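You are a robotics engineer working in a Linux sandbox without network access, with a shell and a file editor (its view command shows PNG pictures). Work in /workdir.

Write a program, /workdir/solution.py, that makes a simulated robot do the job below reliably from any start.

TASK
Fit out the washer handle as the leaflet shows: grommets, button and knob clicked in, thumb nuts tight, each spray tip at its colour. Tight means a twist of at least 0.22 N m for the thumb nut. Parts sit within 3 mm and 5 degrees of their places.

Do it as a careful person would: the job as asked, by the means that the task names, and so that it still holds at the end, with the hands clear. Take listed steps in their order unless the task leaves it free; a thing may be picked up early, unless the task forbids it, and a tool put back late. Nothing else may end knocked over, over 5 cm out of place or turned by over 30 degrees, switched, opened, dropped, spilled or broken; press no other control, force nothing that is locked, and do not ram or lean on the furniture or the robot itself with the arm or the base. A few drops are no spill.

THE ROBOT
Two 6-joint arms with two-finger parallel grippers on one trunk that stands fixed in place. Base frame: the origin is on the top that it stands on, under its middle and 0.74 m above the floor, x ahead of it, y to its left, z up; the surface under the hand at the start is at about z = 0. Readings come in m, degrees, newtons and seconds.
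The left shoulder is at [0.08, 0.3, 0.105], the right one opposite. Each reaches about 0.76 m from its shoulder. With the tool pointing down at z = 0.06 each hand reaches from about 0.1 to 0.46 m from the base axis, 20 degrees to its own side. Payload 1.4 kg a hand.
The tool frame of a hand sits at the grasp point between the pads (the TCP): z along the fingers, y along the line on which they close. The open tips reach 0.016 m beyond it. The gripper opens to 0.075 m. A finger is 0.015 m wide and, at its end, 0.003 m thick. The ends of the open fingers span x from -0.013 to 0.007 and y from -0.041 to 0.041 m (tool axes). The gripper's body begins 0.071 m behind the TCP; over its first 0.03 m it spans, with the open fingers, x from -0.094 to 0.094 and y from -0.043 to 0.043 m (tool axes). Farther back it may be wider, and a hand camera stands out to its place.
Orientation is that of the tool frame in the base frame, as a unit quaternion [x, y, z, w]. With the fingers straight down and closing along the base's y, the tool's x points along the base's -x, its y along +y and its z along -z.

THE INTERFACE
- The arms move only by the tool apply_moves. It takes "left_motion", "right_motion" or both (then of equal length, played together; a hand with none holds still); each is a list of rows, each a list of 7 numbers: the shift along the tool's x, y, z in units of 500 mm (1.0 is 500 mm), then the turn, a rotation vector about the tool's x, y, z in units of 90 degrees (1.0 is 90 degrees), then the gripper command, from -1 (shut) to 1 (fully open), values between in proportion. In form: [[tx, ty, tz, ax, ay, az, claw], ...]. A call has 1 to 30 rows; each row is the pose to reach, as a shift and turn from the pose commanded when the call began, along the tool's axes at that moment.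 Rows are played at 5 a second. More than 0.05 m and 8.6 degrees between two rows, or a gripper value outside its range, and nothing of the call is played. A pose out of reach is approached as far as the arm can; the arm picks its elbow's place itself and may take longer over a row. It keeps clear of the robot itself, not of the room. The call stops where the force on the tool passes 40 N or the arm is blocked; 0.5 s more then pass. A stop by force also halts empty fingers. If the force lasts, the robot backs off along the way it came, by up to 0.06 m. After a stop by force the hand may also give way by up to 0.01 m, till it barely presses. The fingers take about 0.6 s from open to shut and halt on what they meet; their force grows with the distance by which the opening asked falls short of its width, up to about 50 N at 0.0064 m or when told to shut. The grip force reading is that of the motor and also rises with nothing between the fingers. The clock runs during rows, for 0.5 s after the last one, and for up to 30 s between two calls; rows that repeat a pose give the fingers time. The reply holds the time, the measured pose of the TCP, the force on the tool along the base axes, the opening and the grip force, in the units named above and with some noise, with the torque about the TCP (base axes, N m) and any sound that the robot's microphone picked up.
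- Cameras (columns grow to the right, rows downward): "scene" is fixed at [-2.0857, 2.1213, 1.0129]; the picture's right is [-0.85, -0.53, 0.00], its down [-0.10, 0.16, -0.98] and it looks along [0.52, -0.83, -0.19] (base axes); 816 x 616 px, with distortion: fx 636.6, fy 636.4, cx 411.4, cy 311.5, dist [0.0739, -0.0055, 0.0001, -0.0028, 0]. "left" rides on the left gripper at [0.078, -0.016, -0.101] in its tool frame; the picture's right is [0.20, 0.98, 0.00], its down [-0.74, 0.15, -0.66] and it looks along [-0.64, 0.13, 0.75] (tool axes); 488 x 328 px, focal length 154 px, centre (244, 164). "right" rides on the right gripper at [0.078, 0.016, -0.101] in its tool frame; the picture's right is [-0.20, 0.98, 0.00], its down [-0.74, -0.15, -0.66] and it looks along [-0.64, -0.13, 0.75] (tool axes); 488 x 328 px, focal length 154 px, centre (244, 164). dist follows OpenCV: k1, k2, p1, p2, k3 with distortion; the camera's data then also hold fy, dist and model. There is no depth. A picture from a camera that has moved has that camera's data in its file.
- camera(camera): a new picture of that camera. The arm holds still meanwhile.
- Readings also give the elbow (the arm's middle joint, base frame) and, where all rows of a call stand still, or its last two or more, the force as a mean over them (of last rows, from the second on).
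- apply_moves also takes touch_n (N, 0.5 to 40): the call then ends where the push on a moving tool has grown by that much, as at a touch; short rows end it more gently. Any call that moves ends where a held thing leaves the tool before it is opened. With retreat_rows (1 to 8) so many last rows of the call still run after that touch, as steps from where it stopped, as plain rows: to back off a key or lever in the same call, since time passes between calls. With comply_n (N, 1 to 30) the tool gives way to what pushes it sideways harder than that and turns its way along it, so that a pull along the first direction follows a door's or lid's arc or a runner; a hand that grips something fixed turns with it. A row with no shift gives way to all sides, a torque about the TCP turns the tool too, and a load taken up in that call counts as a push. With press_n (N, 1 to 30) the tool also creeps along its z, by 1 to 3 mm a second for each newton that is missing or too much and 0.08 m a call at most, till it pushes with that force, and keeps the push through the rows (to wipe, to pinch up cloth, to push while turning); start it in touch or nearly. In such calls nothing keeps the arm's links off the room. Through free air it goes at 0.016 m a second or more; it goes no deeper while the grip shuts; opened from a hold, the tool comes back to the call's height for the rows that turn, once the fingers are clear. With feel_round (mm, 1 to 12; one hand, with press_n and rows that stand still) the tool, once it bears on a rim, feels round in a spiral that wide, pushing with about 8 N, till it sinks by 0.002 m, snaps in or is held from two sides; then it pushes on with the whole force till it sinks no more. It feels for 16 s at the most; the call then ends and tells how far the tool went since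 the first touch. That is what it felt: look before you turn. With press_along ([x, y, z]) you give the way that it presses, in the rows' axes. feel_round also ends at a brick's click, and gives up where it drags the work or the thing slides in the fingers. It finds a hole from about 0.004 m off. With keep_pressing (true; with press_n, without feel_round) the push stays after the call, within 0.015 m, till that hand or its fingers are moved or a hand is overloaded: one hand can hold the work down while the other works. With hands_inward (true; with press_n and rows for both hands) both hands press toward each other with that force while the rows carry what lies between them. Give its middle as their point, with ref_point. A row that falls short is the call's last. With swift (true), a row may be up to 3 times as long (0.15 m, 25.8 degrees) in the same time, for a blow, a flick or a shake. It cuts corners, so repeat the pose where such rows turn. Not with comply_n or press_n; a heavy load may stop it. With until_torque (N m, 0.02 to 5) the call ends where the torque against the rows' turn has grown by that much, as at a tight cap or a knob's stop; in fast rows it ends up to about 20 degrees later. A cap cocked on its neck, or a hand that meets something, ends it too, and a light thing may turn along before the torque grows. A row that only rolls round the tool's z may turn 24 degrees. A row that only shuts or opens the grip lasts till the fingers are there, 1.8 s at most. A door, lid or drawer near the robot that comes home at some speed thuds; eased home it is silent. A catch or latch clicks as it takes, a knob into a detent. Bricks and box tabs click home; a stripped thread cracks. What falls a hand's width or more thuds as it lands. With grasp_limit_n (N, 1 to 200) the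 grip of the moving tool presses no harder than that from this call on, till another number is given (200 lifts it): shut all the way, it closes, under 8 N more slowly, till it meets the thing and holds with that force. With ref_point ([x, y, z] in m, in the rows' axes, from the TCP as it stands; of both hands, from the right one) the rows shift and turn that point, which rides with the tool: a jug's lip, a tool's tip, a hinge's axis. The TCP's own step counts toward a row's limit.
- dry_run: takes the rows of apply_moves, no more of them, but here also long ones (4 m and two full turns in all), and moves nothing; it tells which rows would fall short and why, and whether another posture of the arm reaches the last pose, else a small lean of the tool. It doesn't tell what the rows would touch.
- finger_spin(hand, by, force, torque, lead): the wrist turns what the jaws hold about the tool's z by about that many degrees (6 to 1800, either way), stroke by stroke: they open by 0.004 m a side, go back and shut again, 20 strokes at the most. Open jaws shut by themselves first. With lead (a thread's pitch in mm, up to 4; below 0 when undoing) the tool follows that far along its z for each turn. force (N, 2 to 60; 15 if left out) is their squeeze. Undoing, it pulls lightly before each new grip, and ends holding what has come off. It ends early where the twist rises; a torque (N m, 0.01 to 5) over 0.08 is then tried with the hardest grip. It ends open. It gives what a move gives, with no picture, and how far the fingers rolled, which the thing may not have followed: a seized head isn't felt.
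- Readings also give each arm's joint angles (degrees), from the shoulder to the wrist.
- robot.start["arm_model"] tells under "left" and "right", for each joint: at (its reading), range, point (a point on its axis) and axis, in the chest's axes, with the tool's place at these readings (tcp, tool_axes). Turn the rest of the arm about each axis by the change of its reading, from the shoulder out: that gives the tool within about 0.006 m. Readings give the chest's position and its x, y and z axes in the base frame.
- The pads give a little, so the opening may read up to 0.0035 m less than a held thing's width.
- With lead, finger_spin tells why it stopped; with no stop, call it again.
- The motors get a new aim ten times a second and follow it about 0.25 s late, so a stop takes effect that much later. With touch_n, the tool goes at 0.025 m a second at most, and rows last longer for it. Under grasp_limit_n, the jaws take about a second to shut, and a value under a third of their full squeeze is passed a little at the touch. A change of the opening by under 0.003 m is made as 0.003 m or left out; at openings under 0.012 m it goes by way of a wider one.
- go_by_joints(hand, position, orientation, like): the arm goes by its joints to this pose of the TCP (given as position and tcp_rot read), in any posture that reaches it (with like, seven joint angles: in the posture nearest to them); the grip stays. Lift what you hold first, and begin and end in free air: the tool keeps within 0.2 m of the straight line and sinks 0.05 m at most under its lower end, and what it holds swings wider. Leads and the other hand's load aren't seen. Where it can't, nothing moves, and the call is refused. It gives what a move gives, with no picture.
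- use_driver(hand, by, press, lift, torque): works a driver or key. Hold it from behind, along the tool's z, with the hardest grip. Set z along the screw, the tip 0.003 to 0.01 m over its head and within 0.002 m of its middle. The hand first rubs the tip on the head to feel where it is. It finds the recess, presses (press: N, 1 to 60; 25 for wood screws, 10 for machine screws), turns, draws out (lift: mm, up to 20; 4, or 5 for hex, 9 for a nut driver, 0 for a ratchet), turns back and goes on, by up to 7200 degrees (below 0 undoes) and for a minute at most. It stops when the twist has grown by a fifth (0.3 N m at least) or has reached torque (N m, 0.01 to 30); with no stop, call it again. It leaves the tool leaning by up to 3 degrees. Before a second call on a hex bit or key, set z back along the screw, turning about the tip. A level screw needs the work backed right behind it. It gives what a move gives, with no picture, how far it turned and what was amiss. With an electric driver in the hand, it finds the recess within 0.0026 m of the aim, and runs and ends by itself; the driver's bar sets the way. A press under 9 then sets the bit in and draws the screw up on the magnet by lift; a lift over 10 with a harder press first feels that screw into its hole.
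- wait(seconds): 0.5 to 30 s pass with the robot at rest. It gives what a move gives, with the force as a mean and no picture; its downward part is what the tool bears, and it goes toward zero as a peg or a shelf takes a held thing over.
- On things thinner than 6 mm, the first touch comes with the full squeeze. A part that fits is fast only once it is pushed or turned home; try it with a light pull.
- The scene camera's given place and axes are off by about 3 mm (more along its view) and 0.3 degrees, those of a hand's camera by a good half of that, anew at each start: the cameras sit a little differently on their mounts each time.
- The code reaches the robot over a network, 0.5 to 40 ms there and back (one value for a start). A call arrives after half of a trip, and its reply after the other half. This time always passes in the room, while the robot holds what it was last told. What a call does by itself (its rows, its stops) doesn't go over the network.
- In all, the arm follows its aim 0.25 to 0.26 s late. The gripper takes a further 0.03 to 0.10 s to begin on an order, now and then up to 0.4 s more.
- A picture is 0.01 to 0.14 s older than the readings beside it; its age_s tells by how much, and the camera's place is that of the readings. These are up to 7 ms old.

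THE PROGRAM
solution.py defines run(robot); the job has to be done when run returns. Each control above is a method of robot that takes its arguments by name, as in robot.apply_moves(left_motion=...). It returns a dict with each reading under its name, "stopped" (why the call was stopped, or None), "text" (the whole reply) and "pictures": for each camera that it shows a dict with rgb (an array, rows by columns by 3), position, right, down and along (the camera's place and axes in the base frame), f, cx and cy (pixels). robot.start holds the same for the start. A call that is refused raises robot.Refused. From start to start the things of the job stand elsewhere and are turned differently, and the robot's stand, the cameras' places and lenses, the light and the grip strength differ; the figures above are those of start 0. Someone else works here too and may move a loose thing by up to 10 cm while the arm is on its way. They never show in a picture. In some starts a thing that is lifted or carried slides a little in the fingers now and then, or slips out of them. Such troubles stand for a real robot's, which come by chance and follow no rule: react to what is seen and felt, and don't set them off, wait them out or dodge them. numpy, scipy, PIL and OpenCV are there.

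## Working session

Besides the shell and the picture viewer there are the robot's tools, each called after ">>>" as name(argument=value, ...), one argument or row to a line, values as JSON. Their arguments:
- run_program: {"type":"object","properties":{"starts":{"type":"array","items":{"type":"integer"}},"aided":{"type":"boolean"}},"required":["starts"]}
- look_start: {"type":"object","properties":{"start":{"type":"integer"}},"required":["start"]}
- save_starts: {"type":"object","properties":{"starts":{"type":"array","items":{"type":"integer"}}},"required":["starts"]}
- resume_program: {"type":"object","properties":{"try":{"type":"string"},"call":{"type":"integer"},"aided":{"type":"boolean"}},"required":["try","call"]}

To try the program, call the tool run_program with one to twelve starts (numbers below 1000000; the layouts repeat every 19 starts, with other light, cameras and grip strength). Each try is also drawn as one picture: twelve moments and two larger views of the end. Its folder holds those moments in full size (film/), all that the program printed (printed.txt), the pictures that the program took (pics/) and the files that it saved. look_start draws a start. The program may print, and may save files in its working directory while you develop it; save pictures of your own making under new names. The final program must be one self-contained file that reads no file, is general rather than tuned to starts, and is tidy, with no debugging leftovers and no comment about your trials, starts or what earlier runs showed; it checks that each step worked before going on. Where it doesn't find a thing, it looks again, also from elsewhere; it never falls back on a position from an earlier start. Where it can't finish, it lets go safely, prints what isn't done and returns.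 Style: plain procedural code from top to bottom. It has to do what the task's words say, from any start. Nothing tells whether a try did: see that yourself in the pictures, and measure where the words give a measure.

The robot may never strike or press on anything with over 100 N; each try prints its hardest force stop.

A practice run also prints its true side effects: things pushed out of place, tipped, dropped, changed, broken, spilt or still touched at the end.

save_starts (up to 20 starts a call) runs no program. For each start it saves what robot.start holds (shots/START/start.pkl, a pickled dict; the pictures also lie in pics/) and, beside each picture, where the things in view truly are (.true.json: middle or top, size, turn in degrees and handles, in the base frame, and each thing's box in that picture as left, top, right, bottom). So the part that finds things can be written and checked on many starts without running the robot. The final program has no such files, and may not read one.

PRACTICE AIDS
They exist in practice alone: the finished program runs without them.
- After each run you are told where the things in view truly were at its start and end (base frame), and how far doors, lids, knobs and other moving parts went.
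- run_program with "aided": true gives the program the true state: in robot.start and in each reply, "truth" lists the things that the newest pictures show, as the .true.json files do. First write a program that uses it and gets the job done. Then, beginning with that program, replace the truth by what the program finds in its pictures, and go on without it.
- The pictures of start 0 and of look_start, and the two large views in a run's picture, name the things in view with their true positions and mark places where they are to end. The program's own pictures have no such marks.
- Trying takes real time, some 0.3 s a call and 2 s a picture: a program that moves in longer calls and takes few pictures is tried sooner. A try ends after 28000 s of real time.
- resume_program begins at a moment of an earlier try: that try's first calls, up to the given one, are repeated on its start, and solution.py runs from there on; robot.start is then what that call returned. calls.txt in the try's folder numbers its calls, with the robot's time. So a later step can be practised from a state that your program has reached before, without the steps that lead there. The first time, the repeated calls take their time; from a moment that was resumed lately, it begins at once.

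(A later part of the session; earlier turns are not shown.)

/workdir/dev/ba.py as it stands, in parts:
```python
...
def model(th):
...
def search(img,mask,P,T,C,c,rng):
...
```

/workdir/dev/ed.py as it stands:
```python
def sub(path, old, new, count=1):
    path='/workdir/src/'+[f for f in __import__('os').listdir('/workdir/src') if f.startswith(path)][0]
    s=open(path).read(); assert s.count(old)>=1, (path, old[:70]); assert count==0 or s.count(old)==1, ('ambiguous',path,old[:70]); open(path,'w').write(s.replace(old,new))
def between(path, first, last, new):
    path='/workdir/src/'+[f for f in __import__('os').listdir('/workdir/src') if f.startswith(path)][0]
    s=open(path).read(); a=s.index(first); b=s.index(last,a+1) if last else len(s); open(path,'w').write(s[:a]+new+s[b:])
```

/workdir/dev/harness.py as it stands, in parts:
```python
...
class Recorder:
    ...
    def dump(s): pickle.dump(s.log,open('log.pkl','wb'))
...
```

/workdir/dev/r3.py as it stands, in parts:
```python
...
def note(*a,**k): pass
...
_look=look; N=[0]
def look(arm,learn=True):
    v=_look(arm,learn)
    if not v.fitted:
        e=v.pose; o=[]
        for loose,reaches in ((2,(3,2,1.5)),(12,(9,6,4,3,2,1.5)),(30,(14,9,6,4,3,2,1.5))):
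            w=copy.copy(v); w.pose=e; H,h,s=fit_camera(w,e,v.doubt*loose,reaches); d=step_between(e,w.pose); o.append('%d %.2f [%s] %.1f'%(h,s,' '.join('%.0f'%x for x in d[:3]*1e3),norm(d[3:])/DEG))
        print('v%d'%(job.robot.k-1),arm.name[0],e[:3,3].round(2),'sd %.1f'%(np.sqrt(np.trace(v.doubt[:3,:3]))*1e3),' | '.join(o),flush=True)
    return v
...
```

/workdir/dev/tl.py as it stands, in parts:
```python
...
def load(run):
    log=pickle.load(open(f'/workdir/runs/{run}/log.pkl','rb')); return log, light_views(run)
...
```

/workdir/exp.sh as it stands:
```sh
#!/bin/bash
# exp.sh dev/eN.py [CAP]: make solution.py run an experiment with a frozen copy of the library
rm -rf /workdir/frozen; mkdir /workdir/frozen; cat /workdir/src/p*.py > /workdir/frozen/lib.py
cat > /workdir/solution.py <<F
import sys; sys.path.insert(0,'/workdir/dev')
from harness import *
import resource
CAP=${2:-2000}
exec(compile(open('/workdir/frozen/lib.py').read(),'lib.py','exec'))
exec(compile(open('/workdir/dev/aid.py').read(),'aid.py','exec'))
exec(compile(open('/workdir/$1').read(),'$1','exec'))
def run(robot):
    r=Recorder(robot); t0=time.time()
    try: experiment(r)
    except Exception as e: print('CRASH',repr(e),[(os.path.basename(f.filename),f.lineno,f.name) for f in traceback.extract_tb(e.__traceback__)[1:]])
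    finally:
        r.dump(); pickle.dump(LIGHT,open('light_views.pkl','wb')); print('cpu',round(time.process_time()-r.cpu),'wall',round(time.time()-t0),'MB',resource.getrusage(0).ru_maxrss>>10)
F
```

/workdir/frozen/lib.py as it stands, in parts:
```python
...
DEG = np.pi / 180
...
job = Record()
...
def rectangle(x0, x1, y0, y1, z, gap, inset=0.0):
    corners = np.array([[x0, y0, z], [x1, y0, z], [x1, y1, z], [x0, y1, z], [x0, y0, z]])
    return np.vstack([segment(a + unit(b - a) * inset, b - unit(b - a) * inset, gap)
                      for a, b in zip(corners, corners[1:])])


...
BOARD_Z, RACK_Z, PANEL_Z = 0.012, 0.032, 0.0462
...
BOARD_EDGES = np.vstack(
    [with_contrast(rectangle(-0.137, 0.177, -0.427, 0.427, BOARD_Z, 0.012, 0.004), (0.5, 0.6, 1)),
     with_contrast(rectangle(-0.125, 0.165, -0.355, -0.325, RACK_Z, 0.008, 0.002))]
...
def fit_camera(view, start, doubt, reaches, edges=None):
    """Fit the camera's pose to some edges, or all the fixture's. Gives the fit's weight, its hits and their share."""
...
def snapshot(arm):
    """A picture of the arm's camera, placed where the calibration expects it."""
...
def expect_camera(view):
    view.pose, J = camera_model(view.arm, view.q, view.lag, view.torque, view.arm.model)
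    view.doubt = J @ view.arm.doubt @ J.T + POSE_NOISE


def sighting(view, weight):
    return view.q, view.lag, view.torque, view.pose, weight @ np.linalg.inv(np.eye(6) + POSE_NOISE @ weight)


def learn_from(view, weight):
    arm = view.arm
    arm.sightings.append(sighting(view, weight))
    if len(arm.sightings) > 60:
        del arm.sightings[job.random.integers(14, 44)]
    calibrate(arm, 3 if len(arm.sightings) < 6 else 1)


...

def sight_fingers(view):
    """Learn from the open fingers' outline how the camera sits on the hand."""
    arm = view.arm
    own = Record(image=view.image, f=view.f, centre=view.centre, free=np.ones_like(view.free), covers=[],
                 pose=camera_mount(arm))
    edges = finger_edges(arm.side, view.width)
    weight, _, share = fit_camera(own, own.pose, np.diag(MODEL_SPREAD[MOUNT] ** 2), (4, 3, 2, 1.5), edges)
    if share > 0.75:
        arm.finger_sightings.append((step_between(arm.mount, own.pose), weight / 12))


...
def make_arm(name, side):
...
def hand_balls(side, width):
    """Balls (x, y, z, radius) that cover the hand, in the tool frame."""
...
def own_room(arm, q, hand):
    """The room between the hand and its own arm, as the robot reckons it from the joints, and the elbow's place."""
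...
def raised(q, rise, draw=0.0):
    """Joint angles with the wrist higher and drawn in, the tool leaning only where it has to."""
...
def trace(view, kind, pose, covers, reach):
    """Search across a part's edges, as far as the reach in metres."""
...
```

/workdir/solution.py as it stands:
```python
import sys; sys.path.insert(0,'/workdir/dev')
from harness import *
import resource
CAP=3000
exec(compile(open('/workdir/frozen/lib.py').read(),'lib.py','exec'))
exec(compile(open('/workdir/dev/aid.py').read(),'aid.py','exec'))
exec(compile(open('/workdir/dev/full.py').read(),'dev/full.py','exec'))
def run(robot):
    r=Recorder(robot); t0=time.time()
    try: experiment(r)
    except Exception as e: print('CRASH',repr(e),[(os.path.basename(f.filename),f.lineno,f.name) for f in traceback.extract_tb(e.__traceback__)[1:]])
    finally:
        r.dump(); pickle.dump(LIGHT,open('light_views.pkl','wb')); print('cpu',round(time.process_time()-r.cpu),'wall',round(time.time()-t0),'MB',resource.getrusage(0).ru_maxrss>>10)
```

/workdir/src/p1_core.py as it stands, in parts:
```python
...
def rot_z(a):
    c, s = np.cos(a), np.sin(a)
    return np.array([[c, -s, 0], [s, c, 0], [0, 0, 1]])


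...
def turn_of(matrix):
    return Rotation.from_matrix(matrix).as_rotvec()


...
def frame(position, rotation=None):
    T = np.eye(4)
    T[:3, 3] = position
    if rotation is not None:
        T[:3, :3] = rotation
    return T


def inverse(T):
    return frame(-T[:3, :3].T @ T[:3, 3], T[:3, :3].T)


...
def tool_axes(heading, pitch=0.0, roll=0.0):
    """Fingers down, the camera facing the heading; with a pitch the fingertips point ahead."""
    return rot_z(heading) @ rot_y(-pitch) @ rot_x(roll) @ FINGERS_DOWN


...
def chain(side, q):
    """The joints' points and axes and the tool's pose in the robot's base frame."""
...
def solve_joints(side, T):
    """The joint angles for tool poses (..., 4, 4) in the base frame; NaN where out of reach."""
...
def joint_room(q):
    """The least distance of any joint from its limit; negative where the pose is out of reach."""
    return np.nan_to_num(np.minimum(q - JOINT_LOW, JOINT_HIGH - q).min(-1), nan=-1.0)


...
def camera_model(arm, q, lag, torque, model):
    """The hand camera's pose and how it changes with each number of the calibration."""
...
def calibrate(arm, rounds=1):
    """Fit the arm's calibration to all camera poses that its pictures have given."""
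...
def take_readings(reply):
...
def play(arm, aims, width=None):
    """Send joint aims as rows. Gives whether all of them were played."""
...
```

```bash
cd /workdir/dev; cat > /tmp/ed4.py <<'EOF'
exec(open('ed.py').read())
between('p2','def look(arm','def sight_fingers','''def place_camera(view):
    """Find the camera's pose in a picture: near where it is expected, or else farther round. Gives the fit's weight."""
    expect_camera(view)
    expected, fits = view.pose, []
    blur = np.sqrt(np.trace(view.doubt[:3, :3]) / 0.16 ** 2 + np.trace(view.doubt[3:, 3:])) * view.f
    for leeway, widest, handicap in ((2, 2.2 * blur, 0.0), (12, max(2.2 * blur, 10), 0.1)):
        if all(fit[0] < 0.7 for fit in fits):
            view.pose, reaches = expected, [r for r in (14, 9, 6, 4) if r < widest] + [3, 2, 1.5]
            weight, hits, share = fit_camera(view, expected, view.doubt * leeway, reaches)
            fits.append(((share - handicap) * (hits > 24), weight, view.pose))
    share, weight, pose = max(fits, key=lambda fit: fit[0])
    view.fitted = share > 0.45
    view.pose = pose if view.fitted else expected
    note(*["UNFIT %d %.2f" % (hits, share)] * (not view.fitted), *["wide"] * bool(view.fitted and pose is not fits[0][2]))
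    return weight


def look(arm, learn=True):
    """Take a picture, find the camera's pose in it and correct the arm's calibration by that."""
    view = snapshot(arm)
    weight = place_camera(view)
    if view.fitted and learn:
        learn_from(view, weight)
    arm.fix = view.pose @ inverse(camera_model(arm, view.q, view.lag, view.torque, arm.model)[0])
    return view


def recalibrate(arm, views):
    """Fit the arm's first pictures again, now that its calibration tells well where to search."""
    weights = [place_camera(view) for view in views]
    arm.sightings = [sighting(view, weight) for view, weight in zip(views, weights) if view.fitted] or arm.sightings
    arm.fix = np.eye(4)
    calibrate(arm)
    calibrate(arm)


''')
sub('p2','rectangle(-0.137, 0.177, -0.427, 0.427, BOARD_Z, 0.012, 0.004)','rectangle(-0.137, 0.177, -0.427, 0.427, BOARD_Z, 0.008, 0.004)')
EOF
python /tmp/ed4.py
cat > e11.py <<'EOF'
import re
def experiment(robot):
    job.robot, job.heard, job.shaken = robot, [], False
    job.left, job.right = job.arms = make_arm("left", 1), make_arm("right", -1)
    take_readings(robot.start)
    for a in job.arms: a.aim=a.q
    R=[]
    def sweep(arm,name,P,xs):
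        S=inverse(chain(arm.side,arm.aim)[2]); rows=[np.r_[(S@T)[:3,3]/0.5,turn_of((S@T)[:3,:3])/(np.pi/2),arm.claw].tolist() for T in P]
        r=robot.r.dry_run(**{arm.name+'_motion':rows}); m=re.search(r'row (\d+): ([^;]*)',r['text']); R.append((name,P,r['text']))
        return ('%.0f %s'%(xs[int(m[1])-1]*1e3,m[2][-14:]) if m else 'ok')
    for park in (solve_joints(-1,frame([0.24,-0.5,0.17],tool_axes(-25*DEG,12*DEG))), solve_joints(-1,frame([0.08,-0.62,0.17],tool_axes(-80*DEG,12*DEG)))):
        play(job.right,[raised(job.right.q,0.06),park,park]); print('park',(job.right.q/DEG).round())
        arm=job.left
        q=solve_joints(1,frame([0.22,-0.2,0.16],tool_axes(-72*DEG,40*DEG))); play(arm,[raised(arm.q,0.08),q,q],0.034)
        for y in (-0.34,-0.296,-0.25,-0.2):
            out=[]
            for pitch,turned in ((42,0),(55,0),(42,-25),(42,25),(42,90)):
                xs=np.arange(0.19,0.07,-0.004)[:30]; P=[frame([x,y,0.025],tool_axes(np.arctan2(y-0.3,x-0.06),pitch*DEG)@rot_z(turned*DEG)) for x in xs]
                out.append(sweep(arm,'left',P,xs))
            print(y,out)
    pickle.dump(R,open('dry.pkl','wb'))
EOF
cd ..; ./exp.sh dev/e11.py
```

```text
(no output)
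```

>>> run_program(
  starts=[17],
  aided=true,
)

```text
start 17: the program ran to its end; ended at 13 s after 46 calls; force stops 0; side effects: none; picture: runs/023_start17/film.png
truly, at the start (base frame, m): washer handle middle [0.339, 0.09, 0.037], turned -90.0 degrees; spray tip middle [0.332, -0.293, 0.023], turned -179.0 degrees; spray tip middle [0.423, -0.279, 0.029], turned -74.0 degrees; spray tip middle [0.376, -0.293, 0.029], turned -41.0 degrees; hose hook middle [0.202, 0.484, 0.04], turned -95.0 degrees; gun holder middle [0.437, 0.411, 0.038], turned -30.0 degrees; grommet middle [0.361, -0.219, 0.02], turned -80.0 degrees; grommet middle [0.387, -0.162, 0.02], turned 75.0 degrees; grommet middle [0.455, -0.17, 0.02], turned -90.0 degrees; thumb nut middle [0.19, 0.372, 0.021], turned -29.0 degrees; thumb nut middle [0.29, 0.43, 0.021], turned -90.0 degrees; stop button middle [0.34, 0.44, 0.024], turned -55.0 degrees; soap knob middle [0.4, 0.509, 0.021], turned -159.0 degrees; orange t-shirt middle [0.616, -0.284, 0.046], its own corners (two of the hem, then the upper outer ends) [[0.518, -0.241, 0.002], [0.55, -0.26, 0.001], [0.52, -0.324, 0.03], [0.52, -0.309, 0.004]], the middle of its top edge [0.675, -0.305, 0.079], 12% lying open; handle board middle [0.335, 0.09, 0.016], turned -90.0 degrees; handle panel leaflet middle [0.617, 0.105, 0.133], turned -90.0 degrees
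truly, at the end (base frame, m): washer handle middle [0.339, 0.09, 0.037], turned -90.0 degrees; hose hook middle [0.202, 0.484, 0.04], turned -95.0 degrees; gun holder middle [0.437, 0.411, 0.038], turned -30.0 degrees; thumb nut middle [0.19, 0.372, 0.021], turned -29.0 degrees; thumb nut middle [0.29, 0.43, 0.021], turned -90.0 degrees; stop button middle [0.34, 0.44, 0.024], turned -55.0 degrees; soap knob middle [0.4, 0.509, 0.021], turned -159.0 degrees; handle board middle [0.335, 0.09, 0.016], turned -90.0 degrees; mat middle [0.195, -0.23, -0.205], turned -180.0 degrees; orange t-shirt middle [0.616, -0.284, 0.046], its own corners (two of the hem, then the upper outer ends) [[0.518, -0.241, 0.002], [0.55, -0.26, 0.001], [0.52, -0.324, 0.03], [0.52, -0.309, 0.004]], the middle of its top edge [0.675, -0.305, 0.079], 12% lying open
park [-47.  -0.   4. -13.   4.  21.]
-0.34 ['190 m is stretched', '162  the other arm', "190 e robot's body", '186  the other arm', '190  the other arm']
-0.296 ['162  the other arm', '162  the other arm', "170 e robot's body", '190  the other arm', '190  the other arm']
-0.25 ['150  the other arm', "146 e robot's body", "134 e robot's body", '190  the other arm', "190 e robot's body"]
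-0.2 ["122 e robot's body", "118 e robot's body", "114 e robot's body", "138 e robot's body", "134 e robot's body"]
park [-86.   9.  -8. -14.   2.   7.]
-0.34 ['190 m is stretched', '166  the other arm', "190 e robot's body", '182  the other arm', '190  the other arm']
-0.296 ['154  the other arm', '154  the other arm', "170 e robot's body", '190  the other arm', '190  the other arm']
-0.25 ["142 e robot's body", "146 e robot's body", "134 e robot's body", "146 e robot's body", "190 e robot's body"]
-0.2 ["122 e robot's body", "118 e robot's body", "114 e robot's body", "138 e robot's body", "134 e robot's body"]
cpu 0 wall 37 MB 89
```

```bash
cd /workdir/dev; cat > r4.py <<'EOF'
exec(open('tl.py').read())
R=pickle.load(open('../runs/020_start17/dry.pkl','rb')); arm=job.right; arm.model[:]=0; hand=hand_balls(-1,0.032); last=None
for y,z,h,p,r,xs,t in R:
    m=re.search(r'row (\d+): ([^;]*)',t); P=np.array([frame([x,y,z],tool_axes(h*DEG,p*DEG,r*DEG)) for x in xs]); q=solve_joints(-1,P)
    own=own_room(arm,np.nan_to_num(q),hand)[0]; ok=(own>0)&(joint_room(q)>0); mine=xs[np.argmin(ok)] if not ok.all() else 0
    if (y,z,h)!=last: print('\n',y,z,'%4d'%h,end=': ')
    last=(y,z,h); print('%3.0f%s/%3.0f%s'%(xs[int(m[1])-1]*1e3 if m else 0,'b' if m and 'body' in m[2] else 'j' if m else ' ',mine*1e3,'j' if mine and joint_room(q)[np.argmin(ok)]<=0 else 'b'),end='  ')
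EOF
python r4.py
```

```text
 -0.296 0.035  -90: 155b/159b  163b/167b  167b/171b  167b/171b  175b/175b  151b/147b  
 -0.296 0.035  -60: 135b/135b  147b/151b  163b/163b  171b/175b  175b/175b  147b/151b  
 -0.296 0.035  -30: 119b/159b  127b/163b  143b/147b  163b/167b  175b/175b  135b/139b  
 -0.296 0.035    0: 151b/175b  175b/175b  175b/175b  175b/175b  175b/175b  175b/175b  
 -0.296 0.035   30: 159b/175b  175b/175b  175b/175b  175b/175b  175b/175b  175b/175b  
 -0.296 0.035   60: 155b/175b  155b/171b  159b/163b  171b/175b  147b/151b  175b/175b  
 -0.296 0.035   90: 151b/155b  159b/163b  163b/171b  167b/171b  147b/147b  175b/175b  
 -0.2 0.02  -90: 151b/159b  159b/163b  159j/171j  175j/175j  175j/175j  143b/147b  
 -0.2 0.02  -60: 123b/127b  127b/127b  127b/135b  131b/143b  147b/151b  115b/127b  
 -0.2 0.02  -30: 111b/127b  115b/123b  123b/123b  131b/135b  135b/135b  115b/119b  
 -0.2 0.02    0:  99b/119b  103b/115b  107b/111b  119b/119b  111b/115b  107b/111b  
 -0.2 0.02   30:  91b/107b   91b/171b   95b/175b  175b/175b  175b/175b   99b/107b  
 -0.2 0.02   60:  95b/147b  151b/175b  175b/175b  175b/175b  163b/175b  175b/175b  
 -0.2 0.02   90: 111b/155b  139b/159b  143b/159b  147b/151b  115b/139b  175b/175b  
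 -0.296 0.02  -90: 155b/155b  163b/167b  167b/171b  167b/171b  175b/175b  147b/151b  
 -0.296 0.02  -60: 123b/135b  147b/147b  159b/163b  171b/175b  171b/175b  147b/147b  
 -0.296 0.02  -30: 123b/159b  131b/167b  143b/147b  175b/167b  175b/175b  135b/139b  
 -0.296 0.02    0: 155b/175b  175b/175b  175b/175b  175b/175b  175b/175b  175b/175b  
 -0.296 0.02   30: 163b/175b  175b/175b  175b/175b  175b/175b  175b/175b  175b/175b  
 -0.296 0.02   60: 163b/175b  155b/171b  155b/159b  167b/175b  147b/147b  175b/175b  
 -0.296 0.02   90: 147b/151b  155b/163b  159b/171b  163b/171b  147b/151b  175b/175b  
 -0.39 0.02  -90: 115b/139b  123b/131b  131b/131b  131b/139b  143b/155b  119b/127b  
 -0.39 0.02  -60: 103b/151b  131b/163b  151b/175b  167b/175b  175b/175b  131b/155b  
 -0.39 0.02  -30: 115b/159b  163b/175b  175b/175b  175b/175b  175b/175b  175b/175b  
 -0.39 0.02    0: 111b/167b  103b/175b  175b/175b  175b/175b  107b/111b  175b/175b  
 -0.39 0.02   30: 111b/127b  115b/123b  123b/127b  131b/135b  115b/119b  135b/143b  
 -0.39 0.02   60: 119b/127b  127b/131b  131b/139b  131b/143b  119b/127b  151b/155b  
 -0.39 0.02   90: 151b/159b  167b/163b  167b/171b  175j/175j  147b/151b  175b/175j  
```

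```bash
cd /workdir; ls; wc -l src/*
```

```text
__pycache__
build.sh
dev
exp.sh
final.py
frozen
mont.py
pics
runs
shots
show_truth.py
solution.py
src
start0
   435 src/p1_core.py
   334 src/p2_scene.py
   347 src/p3_start.py
   124 src/p4_parts.py
   314 src/p5_find.py
   196 src/p6_plan.py
   492 src/p7_work.py
   151 src/p8_run.py
  2393 total
```

```bash
cd /workdir; cat src/p1_core.py
```

```text
"""Fit out the washer handle as its leaflet shows.

All places are in the work frame: its origin lies on the bench under the middle of the handle's panel,
x points from the robot to the handle's grip, z up. Each arm calibrates itself against the panel and
the board in every picture that its hand camera takes.
"""
import contextlib
import functools
import itertools
import re
from types import SimpleNamespace

import cv2
import numpy as np
from scipy.linalg import block_diag
from scipy.spatial import ConvexHull
from scipy.spatial.transform import Rotation

cv2.setNumThreads(1)
DEG = np.pi / 180
UP = np.array([0.0, 0.0, 1.0])


class Record(SimpleNamespace):
    """Named values. A record equals only itself."""
    __eq__, __hash__ = object.__eq__, object.__hash__


job = Record()

# ---------------------------------------------------------------- geometry


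def rot_x(a):
    c, s = np.cos(a), np.sin(a)
    return np.array([[1, 0, 0], [0, c, -s], [0, s, c]])


def rot_y(a):
    c, s = np.cos(a), np.sin(a)
    return np.array([[c, 0, s], [0, 1, 0], [-s, 0, c]])


def rot_z(a):
    c, s = np.cos(a), np.sin(a)
    return np.array([[c, -s, 0], [s, c, 0], [0, 0, 1]])


def turn(vector):
    return cv2.Rodrigues(np.asarray(vector, float))[0]


def turn_of(matrix):
    return Rotation.from_matrix(matrix).as_rotvec()


def norm(v):
    return np.sqrt(np.sum(np.square(v), axis=-1))


def unit(v):
    return v / (norm(v)[..., None] + 1e-12)


def cross(a, b):
    a, b = np.asarray(a), np.asarray(b)
    return a[..., [1, 2, 0]] * b[..., [2, 0, 1]] - a[..., [2, 0, 1]] * b[..., [1, 2, 0]]


def wrap(a):
    return (a + np.pi) % (2 * np.pi) - np.pi


def frame(position, rotation=None):
    T = np.eye(4)
    T[:3, 3] = position
    if rotation is not None:
        T[:3, :3] = rotation
    return T


def inverse(T):
    return frame(-T[:3, :3].T @ T[:3, 3], T[:3, :3].T)


def apply(T, points):
    return np.asarray(points, float) @ T[:3, :3].T + T[:3, 3]


def shifted(T, shift):
    return frame(T[:3, 3] + shift, T[:3, :3])


def nudged(T, step):
    """T shifted by step[:3] and turned about its own origin by step[3:], both in the outer frame."""
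    return frame(T[:3, 3] + step[:3], turn(step[3:]) @ T[:3, :3])


def step_between(A, B):
    return np.r_[B[:3, 3] - A[:3, 3], turn_of(B[:3, :3] @ A[:3, :3].T)]


def aligning(a, b):
    """The shortest turn that takes direction a to direction b."""
    axis = cross(a, b)
    if norm(axis) < 1e-9:
        axis = cross(a, [0.6, 0.64, 0.48]) * 1e-9
    return turn(unit(axis * 1e6) * np.arctan2(norm(cross(a, b)), np.dot(a, b)))


FINGERS_DOWN = np.diag([-1.0, 1.0, -1.0])


def tool_axes(heading, pitch=0.0, roll=0.0):
    """Fingers down, the camera facing the heading; with a pitch the fingertips point ahead."""
    return rot_z(heading) @ rot_y(-pitch) @ rot_x(roll) @ FINGERS_DOWN


# ---------------------------------------------------------------- the arms' kinematics

UPPER_ARM, FOREARM, WRIST_LINK = 0.264, np.array([0.245, 0.0, 0.06]), 0.074
HAND_LINK = np.array([-0.044, 0.0, -0.1663])
JOINT_LOW = np.array([-145, -86, -66, -176, -86, -116]) * DEG
JOINT_HIGH = np.array([145, 116, 83.5, -3.5, 86, 116]) * DEG
STIFFNESS = np.array([80.0, 80.0, 80.0, 10.0, 10.0, 10.0])
FRICTION = np.array([0.28, 0.45, 0.8, 0.7, 0.66, 0.63]) * DEG
LOAD_FRICTION = np.array([0, 0.078, 0, 0, 0, 0]) * DEG
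BACKLASH = np.array([0.12, 0.04, 0.0, 0.03, 0.08, 0.08]) * DEG
LINK_WEIGHT = np.array([0.0, 1.4, 1.0, 0.45, 0.4, 0.6]) * 9.81

# An arm's calibration: base shift and turn, joint zeros, camera shift and turn, and sag per N m.
BASE, ZEROS, MOUNT, SAG = slice(0, 6), slice(6, 12), slice(12, 18), slice(18, 24)
MODEL_MEAN = np.r_[np.zeros(18), np.array([0, 0.045, 0.12, 0.6, 1.2, 0]) * DEG]
MODEL_SPREAD = np.r_[0.3, 0.3, 0.008, np.array([0.25, 0.3, 10, 0.3, 0.7, 1.0, 2.5, 1.5, 2.5]) * DEG,
                     [0.0016] * 3, [0.15 * DEG] * 3, np.array([0.001, 0.03, 0.1, 0.5, 1.0, 0.001]) * DEG]


def chain(side, q):
    """The joints' points and axes and the tool's pose in the robot's base frame."""
    R0 = rot_z(q[0])
    R1, R2, R3 = R0 @ rot_y(q[1]), R0 @ rot_y(q[1] + q[2]), R0 @ rot_y(q[1] + q[2] + q[3])
    R5 = R3 @ rot_x(q[4]) @ rot_z(q[5])
    foot = np.array([0.06, 0.3 * side, 0.105])
    shoulder = foot + 0.02 * R0[:, 0]
    elbow = shoulder + UPPER_ARM * R1[:, 2]
    wrist = elbow + R2 @ FOREARM
    hand = wrist - WRIST_LINK * R3[:, 2]
    points = np.array([foot, shoulder, elbow, wrist, hand, hand])
    axes = np.array([UP, R0[:, 1], R0[:, 1], R0[:, 1], R3[:, 0], R5[:, 2]])
    return points, axes, frame(hand + R5 @ HAND_LINK, R5 @ FINGERS_DOWN)


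def solve_joints(side, T):
    """The joint angles for tool poses (..., 4, 4) in the base frame; NaN where out of reach."""
    R = T[..., :3, :3] @ FINGERS_DOWN
    w = T[..., :3, 3] - R @ HAND_LINK - [0.06, 0.3 * side, 0.105]
    q0 = np.arctan2(w[..., 1], w[..., 0])
    c, s = np.cos(q0)[..., None], np.sin(q0)[..., None]
    ahead, across = c * R[..., 0, :] + s * R[..., 1, :], c * R[..., 1, :] - s * R[..., 0, :]
    pitch = np.arctan2(ahead[..., 2], R[..., 2, 2])
    x = norm(w[..., :2]) - 0.02 + WRIST_LINK * np.sin(pitch)
    z = w[..., 2] + WRIST_LINK * np.cos(pitch)
    a, b, d = UPPER_ARM, norm(FOREARM), np.hypot(x, z)
    with np.errstate(invalid="ignore"):
        q1 = np.arctan2(x, z) - np.arccos((a * a + d * d - b * b) / (2 * a * d))
        q2 = np.pi - np.arccos((a * a + b * b - d * d) / (2 * a * b)) - np.arctan2(FOREARM[0], FOREARM[2])
    q4 = np.arcsin(np.clip(-across[..., 2], -1, 1))
    return np.stack([q0, q1, q2, pitch - q1 - q2, q4, np.arctan2(across[..., 0], across[..., 1])], -1)


def weight_torque(side, q):
    points, axes, tool = chain(side, q)
    middles = np.vstack([(points[:5] + points[1:]) / 2, apply(tool, [-0.04, 0, -0.1])])
    weight = np.cumsum(LINK_WEIGHT[::-1])[::-1]
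    moment = np.cumsum((middles * LINK_WEIGHT[:, None])[::-1], 0)[::-1] - points * weight[:, None]
    return np.sum(cross(moment, -UP) * axes, 1)


def base_frame(model):
    return frame(model[:3], turn(model[3:6]))


def true_chain(arm, q, lag, model=None, torque=None):
    """As chain, but for the calibrated arm and in the work frame."""
    model = arm.model if model is None else model
    torque = weight_torque(arm.side, q) if torque is None else torque
    points, axes, tool = chain(arm.side, q + model[ZEROS] + model[SAG] * torque - lag)
    base = base_frame(model)
    return apply(base, points), axes @ base[:3, :3].T, base @ tool


def tool_pose(arm):
    """Where the tool is now: by the calibrated joints, corrected by the last picture."""
    return arm.fix @ true_chain(arm, arm.q, arm.lag)[2]


def rough_joints(arm, T):
    torque = np.array([0, 6.0, 5.0, 0.2, 0, 0])
    return solve_joints(arm.side, inverse(base_frame(arm.model)) @ T) - arm.model[ZEROS] - arm.model[SAG] * torque


def joints_for(arm, T):
    q = solve_joints(arm.side, inverse(arm.fix @ base_frame(arm.model)) @ T) - arm.model[ZEROS]
    return q - arm.model[SAG] * weight_torque(arm.side, q)


def joint_room(q):
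    """The least distance of any joint from its limit; negative where the pose is out of reach."""
    return np.nan_to_num(np.minimum(q - JOINT_LOW, JOINT_HIGH - q).min(-1), nan=-1.0)


def jacobian(arm, q, point):
    points, axes, _ = true_chain(arm, q, 0.0)
    return np.vstack([cross(axes, point - points).T, axes.T])


def camera_mount(arm, model=None):
    return nudged(arm.mount, (arm.model if model is None else model)[MOUNT])


def camera_model(arm, q, lag, torque, model):
    """The hand camera's pose and how it changes with each number of the calibration."""
    points, axes, tool = true_chain(arm, q, lag, model, torque)
    camera = tool @ camera_mount(arm, model)
    eye = camera[:3, 3]
    J = np.zeros((6, 24))
    J[:, BASE] = np.eye(6)
    J[:3, 3:6] = cross(np.eye(3), eye - model[:3]).T
    J[:, ZEROS] = np.vstack([cross(axes, eye - points).T, axes.T])
    J[:3, 12:15] = J[3:, 15:18] = tool[:3, :3]
    J[:, SAG] = J[:, ZEROS] * torque
    return camera, J


def calibrate(arm, rounds=1):
    """Fit the arm's calibration to all camera poses that its pictures have given."""
    for _ in range(rounds):
        H = np.diag(arm.spread ** -2.0)
        g = H @ (arm.mean - arm.model)
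        for seen, weight in arm.finger_sightings:
            H[MOUNT, MOUNT] += weight
            g[MOUNT] += weight @ (seen - arm.model[MOUNT])
        for q, lag, torque, seen, weight in arm.sightings:
            camera, J = camera_model(arm, q, lag, torque, arm.model)
            miss = step_between(camera, seen)
            if rounds == 1:
                weight = weight / max(1.0, miss @ weight @ miss / 15)
            H += J.T @ weight @ J
            g += J.T @ weight @ miss
        arm.doubt = np.linalg.inv(H)
        arm.model = arm.model + arm.doubt @ g


# ---------------------------------------------------------------- moving

OPEN_WIDTH = 0.075


def take_readings(reply):
    for arm in job.arms:
        j, s = np.array(reply[arm.name + "_joint angles"]), arm.side
        q = np.array([-s * j[0], j[1], j[3] - 90, j[4] - 90, s * (j[5] - 90), s * j[6]]) * DEG
        points, axes, tool = chain(s, q)
        J = cross(axes, tool[:3, 3] - points).T
        q += np.linalg.solve(J.T @ J + 0.02 * np.eye(6), J.T @ (reply[arm.name + "_position"] - tool[:3, 3]))
        if arm.q is not None:
            arm.lag = np.clip(arm.lag + q - arm.q, -BACKLASH, BACKLASH)
        arm.q = q
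        arm.width = reply[arm.name + "_gripper_width"]
    job.reply = reply
    job.heard += re.findall(r"\w+", " ".join(re.findall(r"heard: (.*)", reply["text"])))
    return reply


def anchor(arm):
    """Command the pose that the arm stands in, so that the commanded pose is known again."""
    aim = np.clip(arm.q, JOINT_LOW, JOINT_HIGH)
    T = chain(arm.side, aim)[2]
    with contextlib.suppress(job.robot.Refused):
        take_readings(job.robot.go_by_joints(hand=arm.name, position=T[:3, 3].tolist(),
                                             orientation=Rotation.from_matrix(T[:3, :3]).as_quat().tolist(),
                                             like=list(job.reply[arm.name + "_joint angles"])))
        arm.aim = aim
    arm.anchored, arm.calls = True, 0


def small_steps(side, a, b):
    """Joint aims from a to b, each within a row's limits of the one before."""
    for count in itertools.count(1):
        aims = [a + (b - a) * k / count for k in range(count + 1)]
        poses = [chain(side, aim)[2] for aim in aims]
        steps = np.array([step_between(A, B) for A, B in zip(poses, poses[1:])])
        if norm(steps[:, :3]).max() < 0.048 and norm(steps[:, 3:]).max() < 8.2 * DEG:
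            return aims[1:]


def play(arm, aims, width=None):
    """Send joint aims as rows. Gives whether all of them were played."""
    if width is not None:
        arm.claw = float(np.clip(2 * width / OPEN_WIDTH - 1, -1, 1))
    if np.isnan(aims).any():
        return False
    if not arm.anchored:
        anchor(arm)
    aims = [arm.aim, *np.clip(aims, JOINT_LOW - DEG, JOINT_HIGH + DEG)]
    fine = [aim for a, b in zip(aims, aims[1:]) for aim in small_steps(arm.side, a, b)]
    for first in range(0, len(fine), 20):
        start = inverse(chain(arm.side, arm.aim)[2])
        poses = [start @ chain(arm.side, aim)[2] for aim in fine[first:first + 20]]
        rows = [np.r_[T[:3, 3] / 0.5, turn_of(T[:3, :3]) / (np.pi / 2), arm.claw].tolist() for T in poses]
        try:
            reply = take_readings(job.robot.apply_moves(**{arm.name + "_motion": rows}))
        except job.robot.Refused:
            note("REFUSED")
            return False
        note(*["STOP " + line[:150] for line in reply["text"].split("\n") if "out of reach" in line or line.startswith("stopped")])
        slipped, held = re.search(r"row (\d+).*left the tool", reply["text"]), arm.held
        if slipped:
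            take_readings(job.robot.wait(seconds=0.6))
        if held and (slipped or arm.width < 0.004):
            held.last, arm.held = tool_pose(arm)[:3, 3], held if arm.width > 0.004 else None
        if reply["stopped"] or "out of reach" in reply["text"]:
            arm.aim, arm.anchored = arm.q.copy(), False
            job.shaken |= bool(reply["stopped"]) and not slipped
            # A part that has only shifted between the pads ends a call too; then the move goes on.
            rest = fine[first + int(slipped[1]):] if slipped and arm.held is held else None
            return rest is not None and (not rest or play(arm, rest))
        arm.aim, arm.calls = fine[first:first + 20][-1], arm.calls + 1
    return True


def friction_of(arm, q):
    """By how much each joint's aim has to lead it before it moves."""
    return FRICTION + LOAD_FRICTION * np.abs(weight_torque(arm.side, q))


def with_friction(arm, path):
    """Aims that lead each joint by its friction, so that the joints themselves follow the path."""
    aims, last, friction = [], arm.q, friction_of(arm, path[-1])
    lead, lag = np.zeros(6), arm.lag
    for q in path:
        moving = np.abs(q - last) > 0.1 * DEG
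        lead = np.where(moving, np.sign(q - last) * friction, lead)
        lag = np.where(moving, np.sign(q - last) * BACKLASH, lag)
        last = np.where(moving, q, last)
        aims.append(q + lead + lag)
    return aims


def line(A, B, stride):
    step = step_between(A, B)
    count = int(max(norm(step[:3]) / stride, norm(step[3:]) / (6.5 * DEG))) + 1
    return [nudged(A, step * (k + 1) / count) for k in range(count)]


def follow(arm, poses):
    path = [q for q in (joints_for(arm, T) for T in poses) if not np.isnan(q).any()]
    if not path:
        return False
    aims = with_friction(arm, path)
    return play(arm, aims + aims[-1:]) and len(path) == len(poses)


def move_straight(arm, goal, stride=0.02):
    return follow(arm, line(tool_pose(arm), goal, stride))


def approach(arm, goal):
    """Go straight to just over a pose, slowing down on the way."""
    goal = shifted(goal, 0.0015 * UP)
    way = step_between(goal, tool_pose(arm))
    return follow(arm, [nudged(goal, way * left) for left in (0.65, 0.38, 0.2, 0.08, 0)])


def set_grip(arm, width):
    return play(arm, [arm.aim] * 2, width)


def adjust(arm, change):
    """Turn some joints by small angles, taking up their friction and backlash first. The others stay stuck."""
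    way, lead, friction = np.sign(change), arm.aim - arm.q, friction_of(arm, arm.q)
    lead = way * np.clip(lead * way, 0.9 * friction, [1.7, 1.7, 1.7, 3, 3, 3] * friction)
    aim = arm.q + np.where(change != 0, change + lead + way * BACKLASH - arm.lag, 0)
    return play(arm, [aim, aim])


def touchdown(arm, point, height):
    """The joints and the tool's pose once the shoulder alone has brought a point of the tool to a height."""
    q = arm.q.copy()
    for _ in range(4):
        pose = arm.fix @ true_chain(arm, q, arm.lag)[2]
        q[1] += (height - apply(pose, point)[2]) / jacobian(arm, q, apply(pose, point))[2, 1]
    return q, pose


def over(arm, goal, gap):
    """The joints from which the shoulder alone lowers the tool by the gap, into the goal pose."""
    q = joints_for(arm, goal)
    return q + np.eye(6)[1] * gap / jacobian(arm, np.nan_to_num(q), goal[:3, 3])[2, 1]


def settle(arm, goal, point=(0, 0, 0), gap=0.0, across=0.0012, height=0.0012, lean=2.5 * DEG, yaw=0.0, tries=6):
    """Bring a point of the tool to its place in the goal pose, or the gap above it on the shoulder's arc.

    The big joints stick and slip by millimetres, so the wrist does the last of it. Gives how far it is off.
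    """
    target = apply(goal, point)
    for attempt in range(tries + 1):
        rise = apply(tool_pose(arm), point)[2] - target[2] - gap
        q, pose = touchdown(arm, point, target[2]) if gap else (arm.q, tool_pose(arm))
        miss, twist = (target - apply(pose, point))[:2], step_between(pose, goal)[3:]
        turned = 0 < yaw < abs(twist[2])
        change = np.zeros(6)
        if attempt == tries:
            break
        if norm(miss) > 0.006 or norm(twist) > lean and attempt < 2:
            change = np.nan_to_num(over(arm, goal, gap) + arm.lag - arm.q)
            change[np.abs(change) < 0.15 * DEG] = 0
        elif abs(rise) > height and attempt < tries - 2:
            change[1] = -rise / jacobian(arm, arm.q, target)[2, 1]
        elif norm(miss) > across or turned:
            J = jacobian(arm, q, target)[[0, 1, 5], 3:] * [[1], [1], [0.1 if yaw else 0]] * [1, 1, turned]
            change[3:] = np.linalg.solve(J.T @ J + 1e-4 * np.eye(3), J.T @ np.r_[miss, 0.1 * twist[2]])
            change[np.abs(change) < 0.04 * DEG] = 0
        if not change.any() or not adjust(arm, np.clip(change, -5 * DEG, 5 * DEG)):
            break
    return norm(miss)


def pushing(arm, goal, force, point):
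    """The aim at which the tool, held up in the goal pose, pushes down at a point with a force."""
    q = joints_for(arm, goal)
    give = (jacobian(arm, np.nan_to_num(q), point)[:3].T @ (-force * UP)) * (1.1 / STIFFNESS + arm.model[SAG])
    friction = friction_of(arm, arm.q)
    return q + give + np.clip(give, -friction, friction)
```

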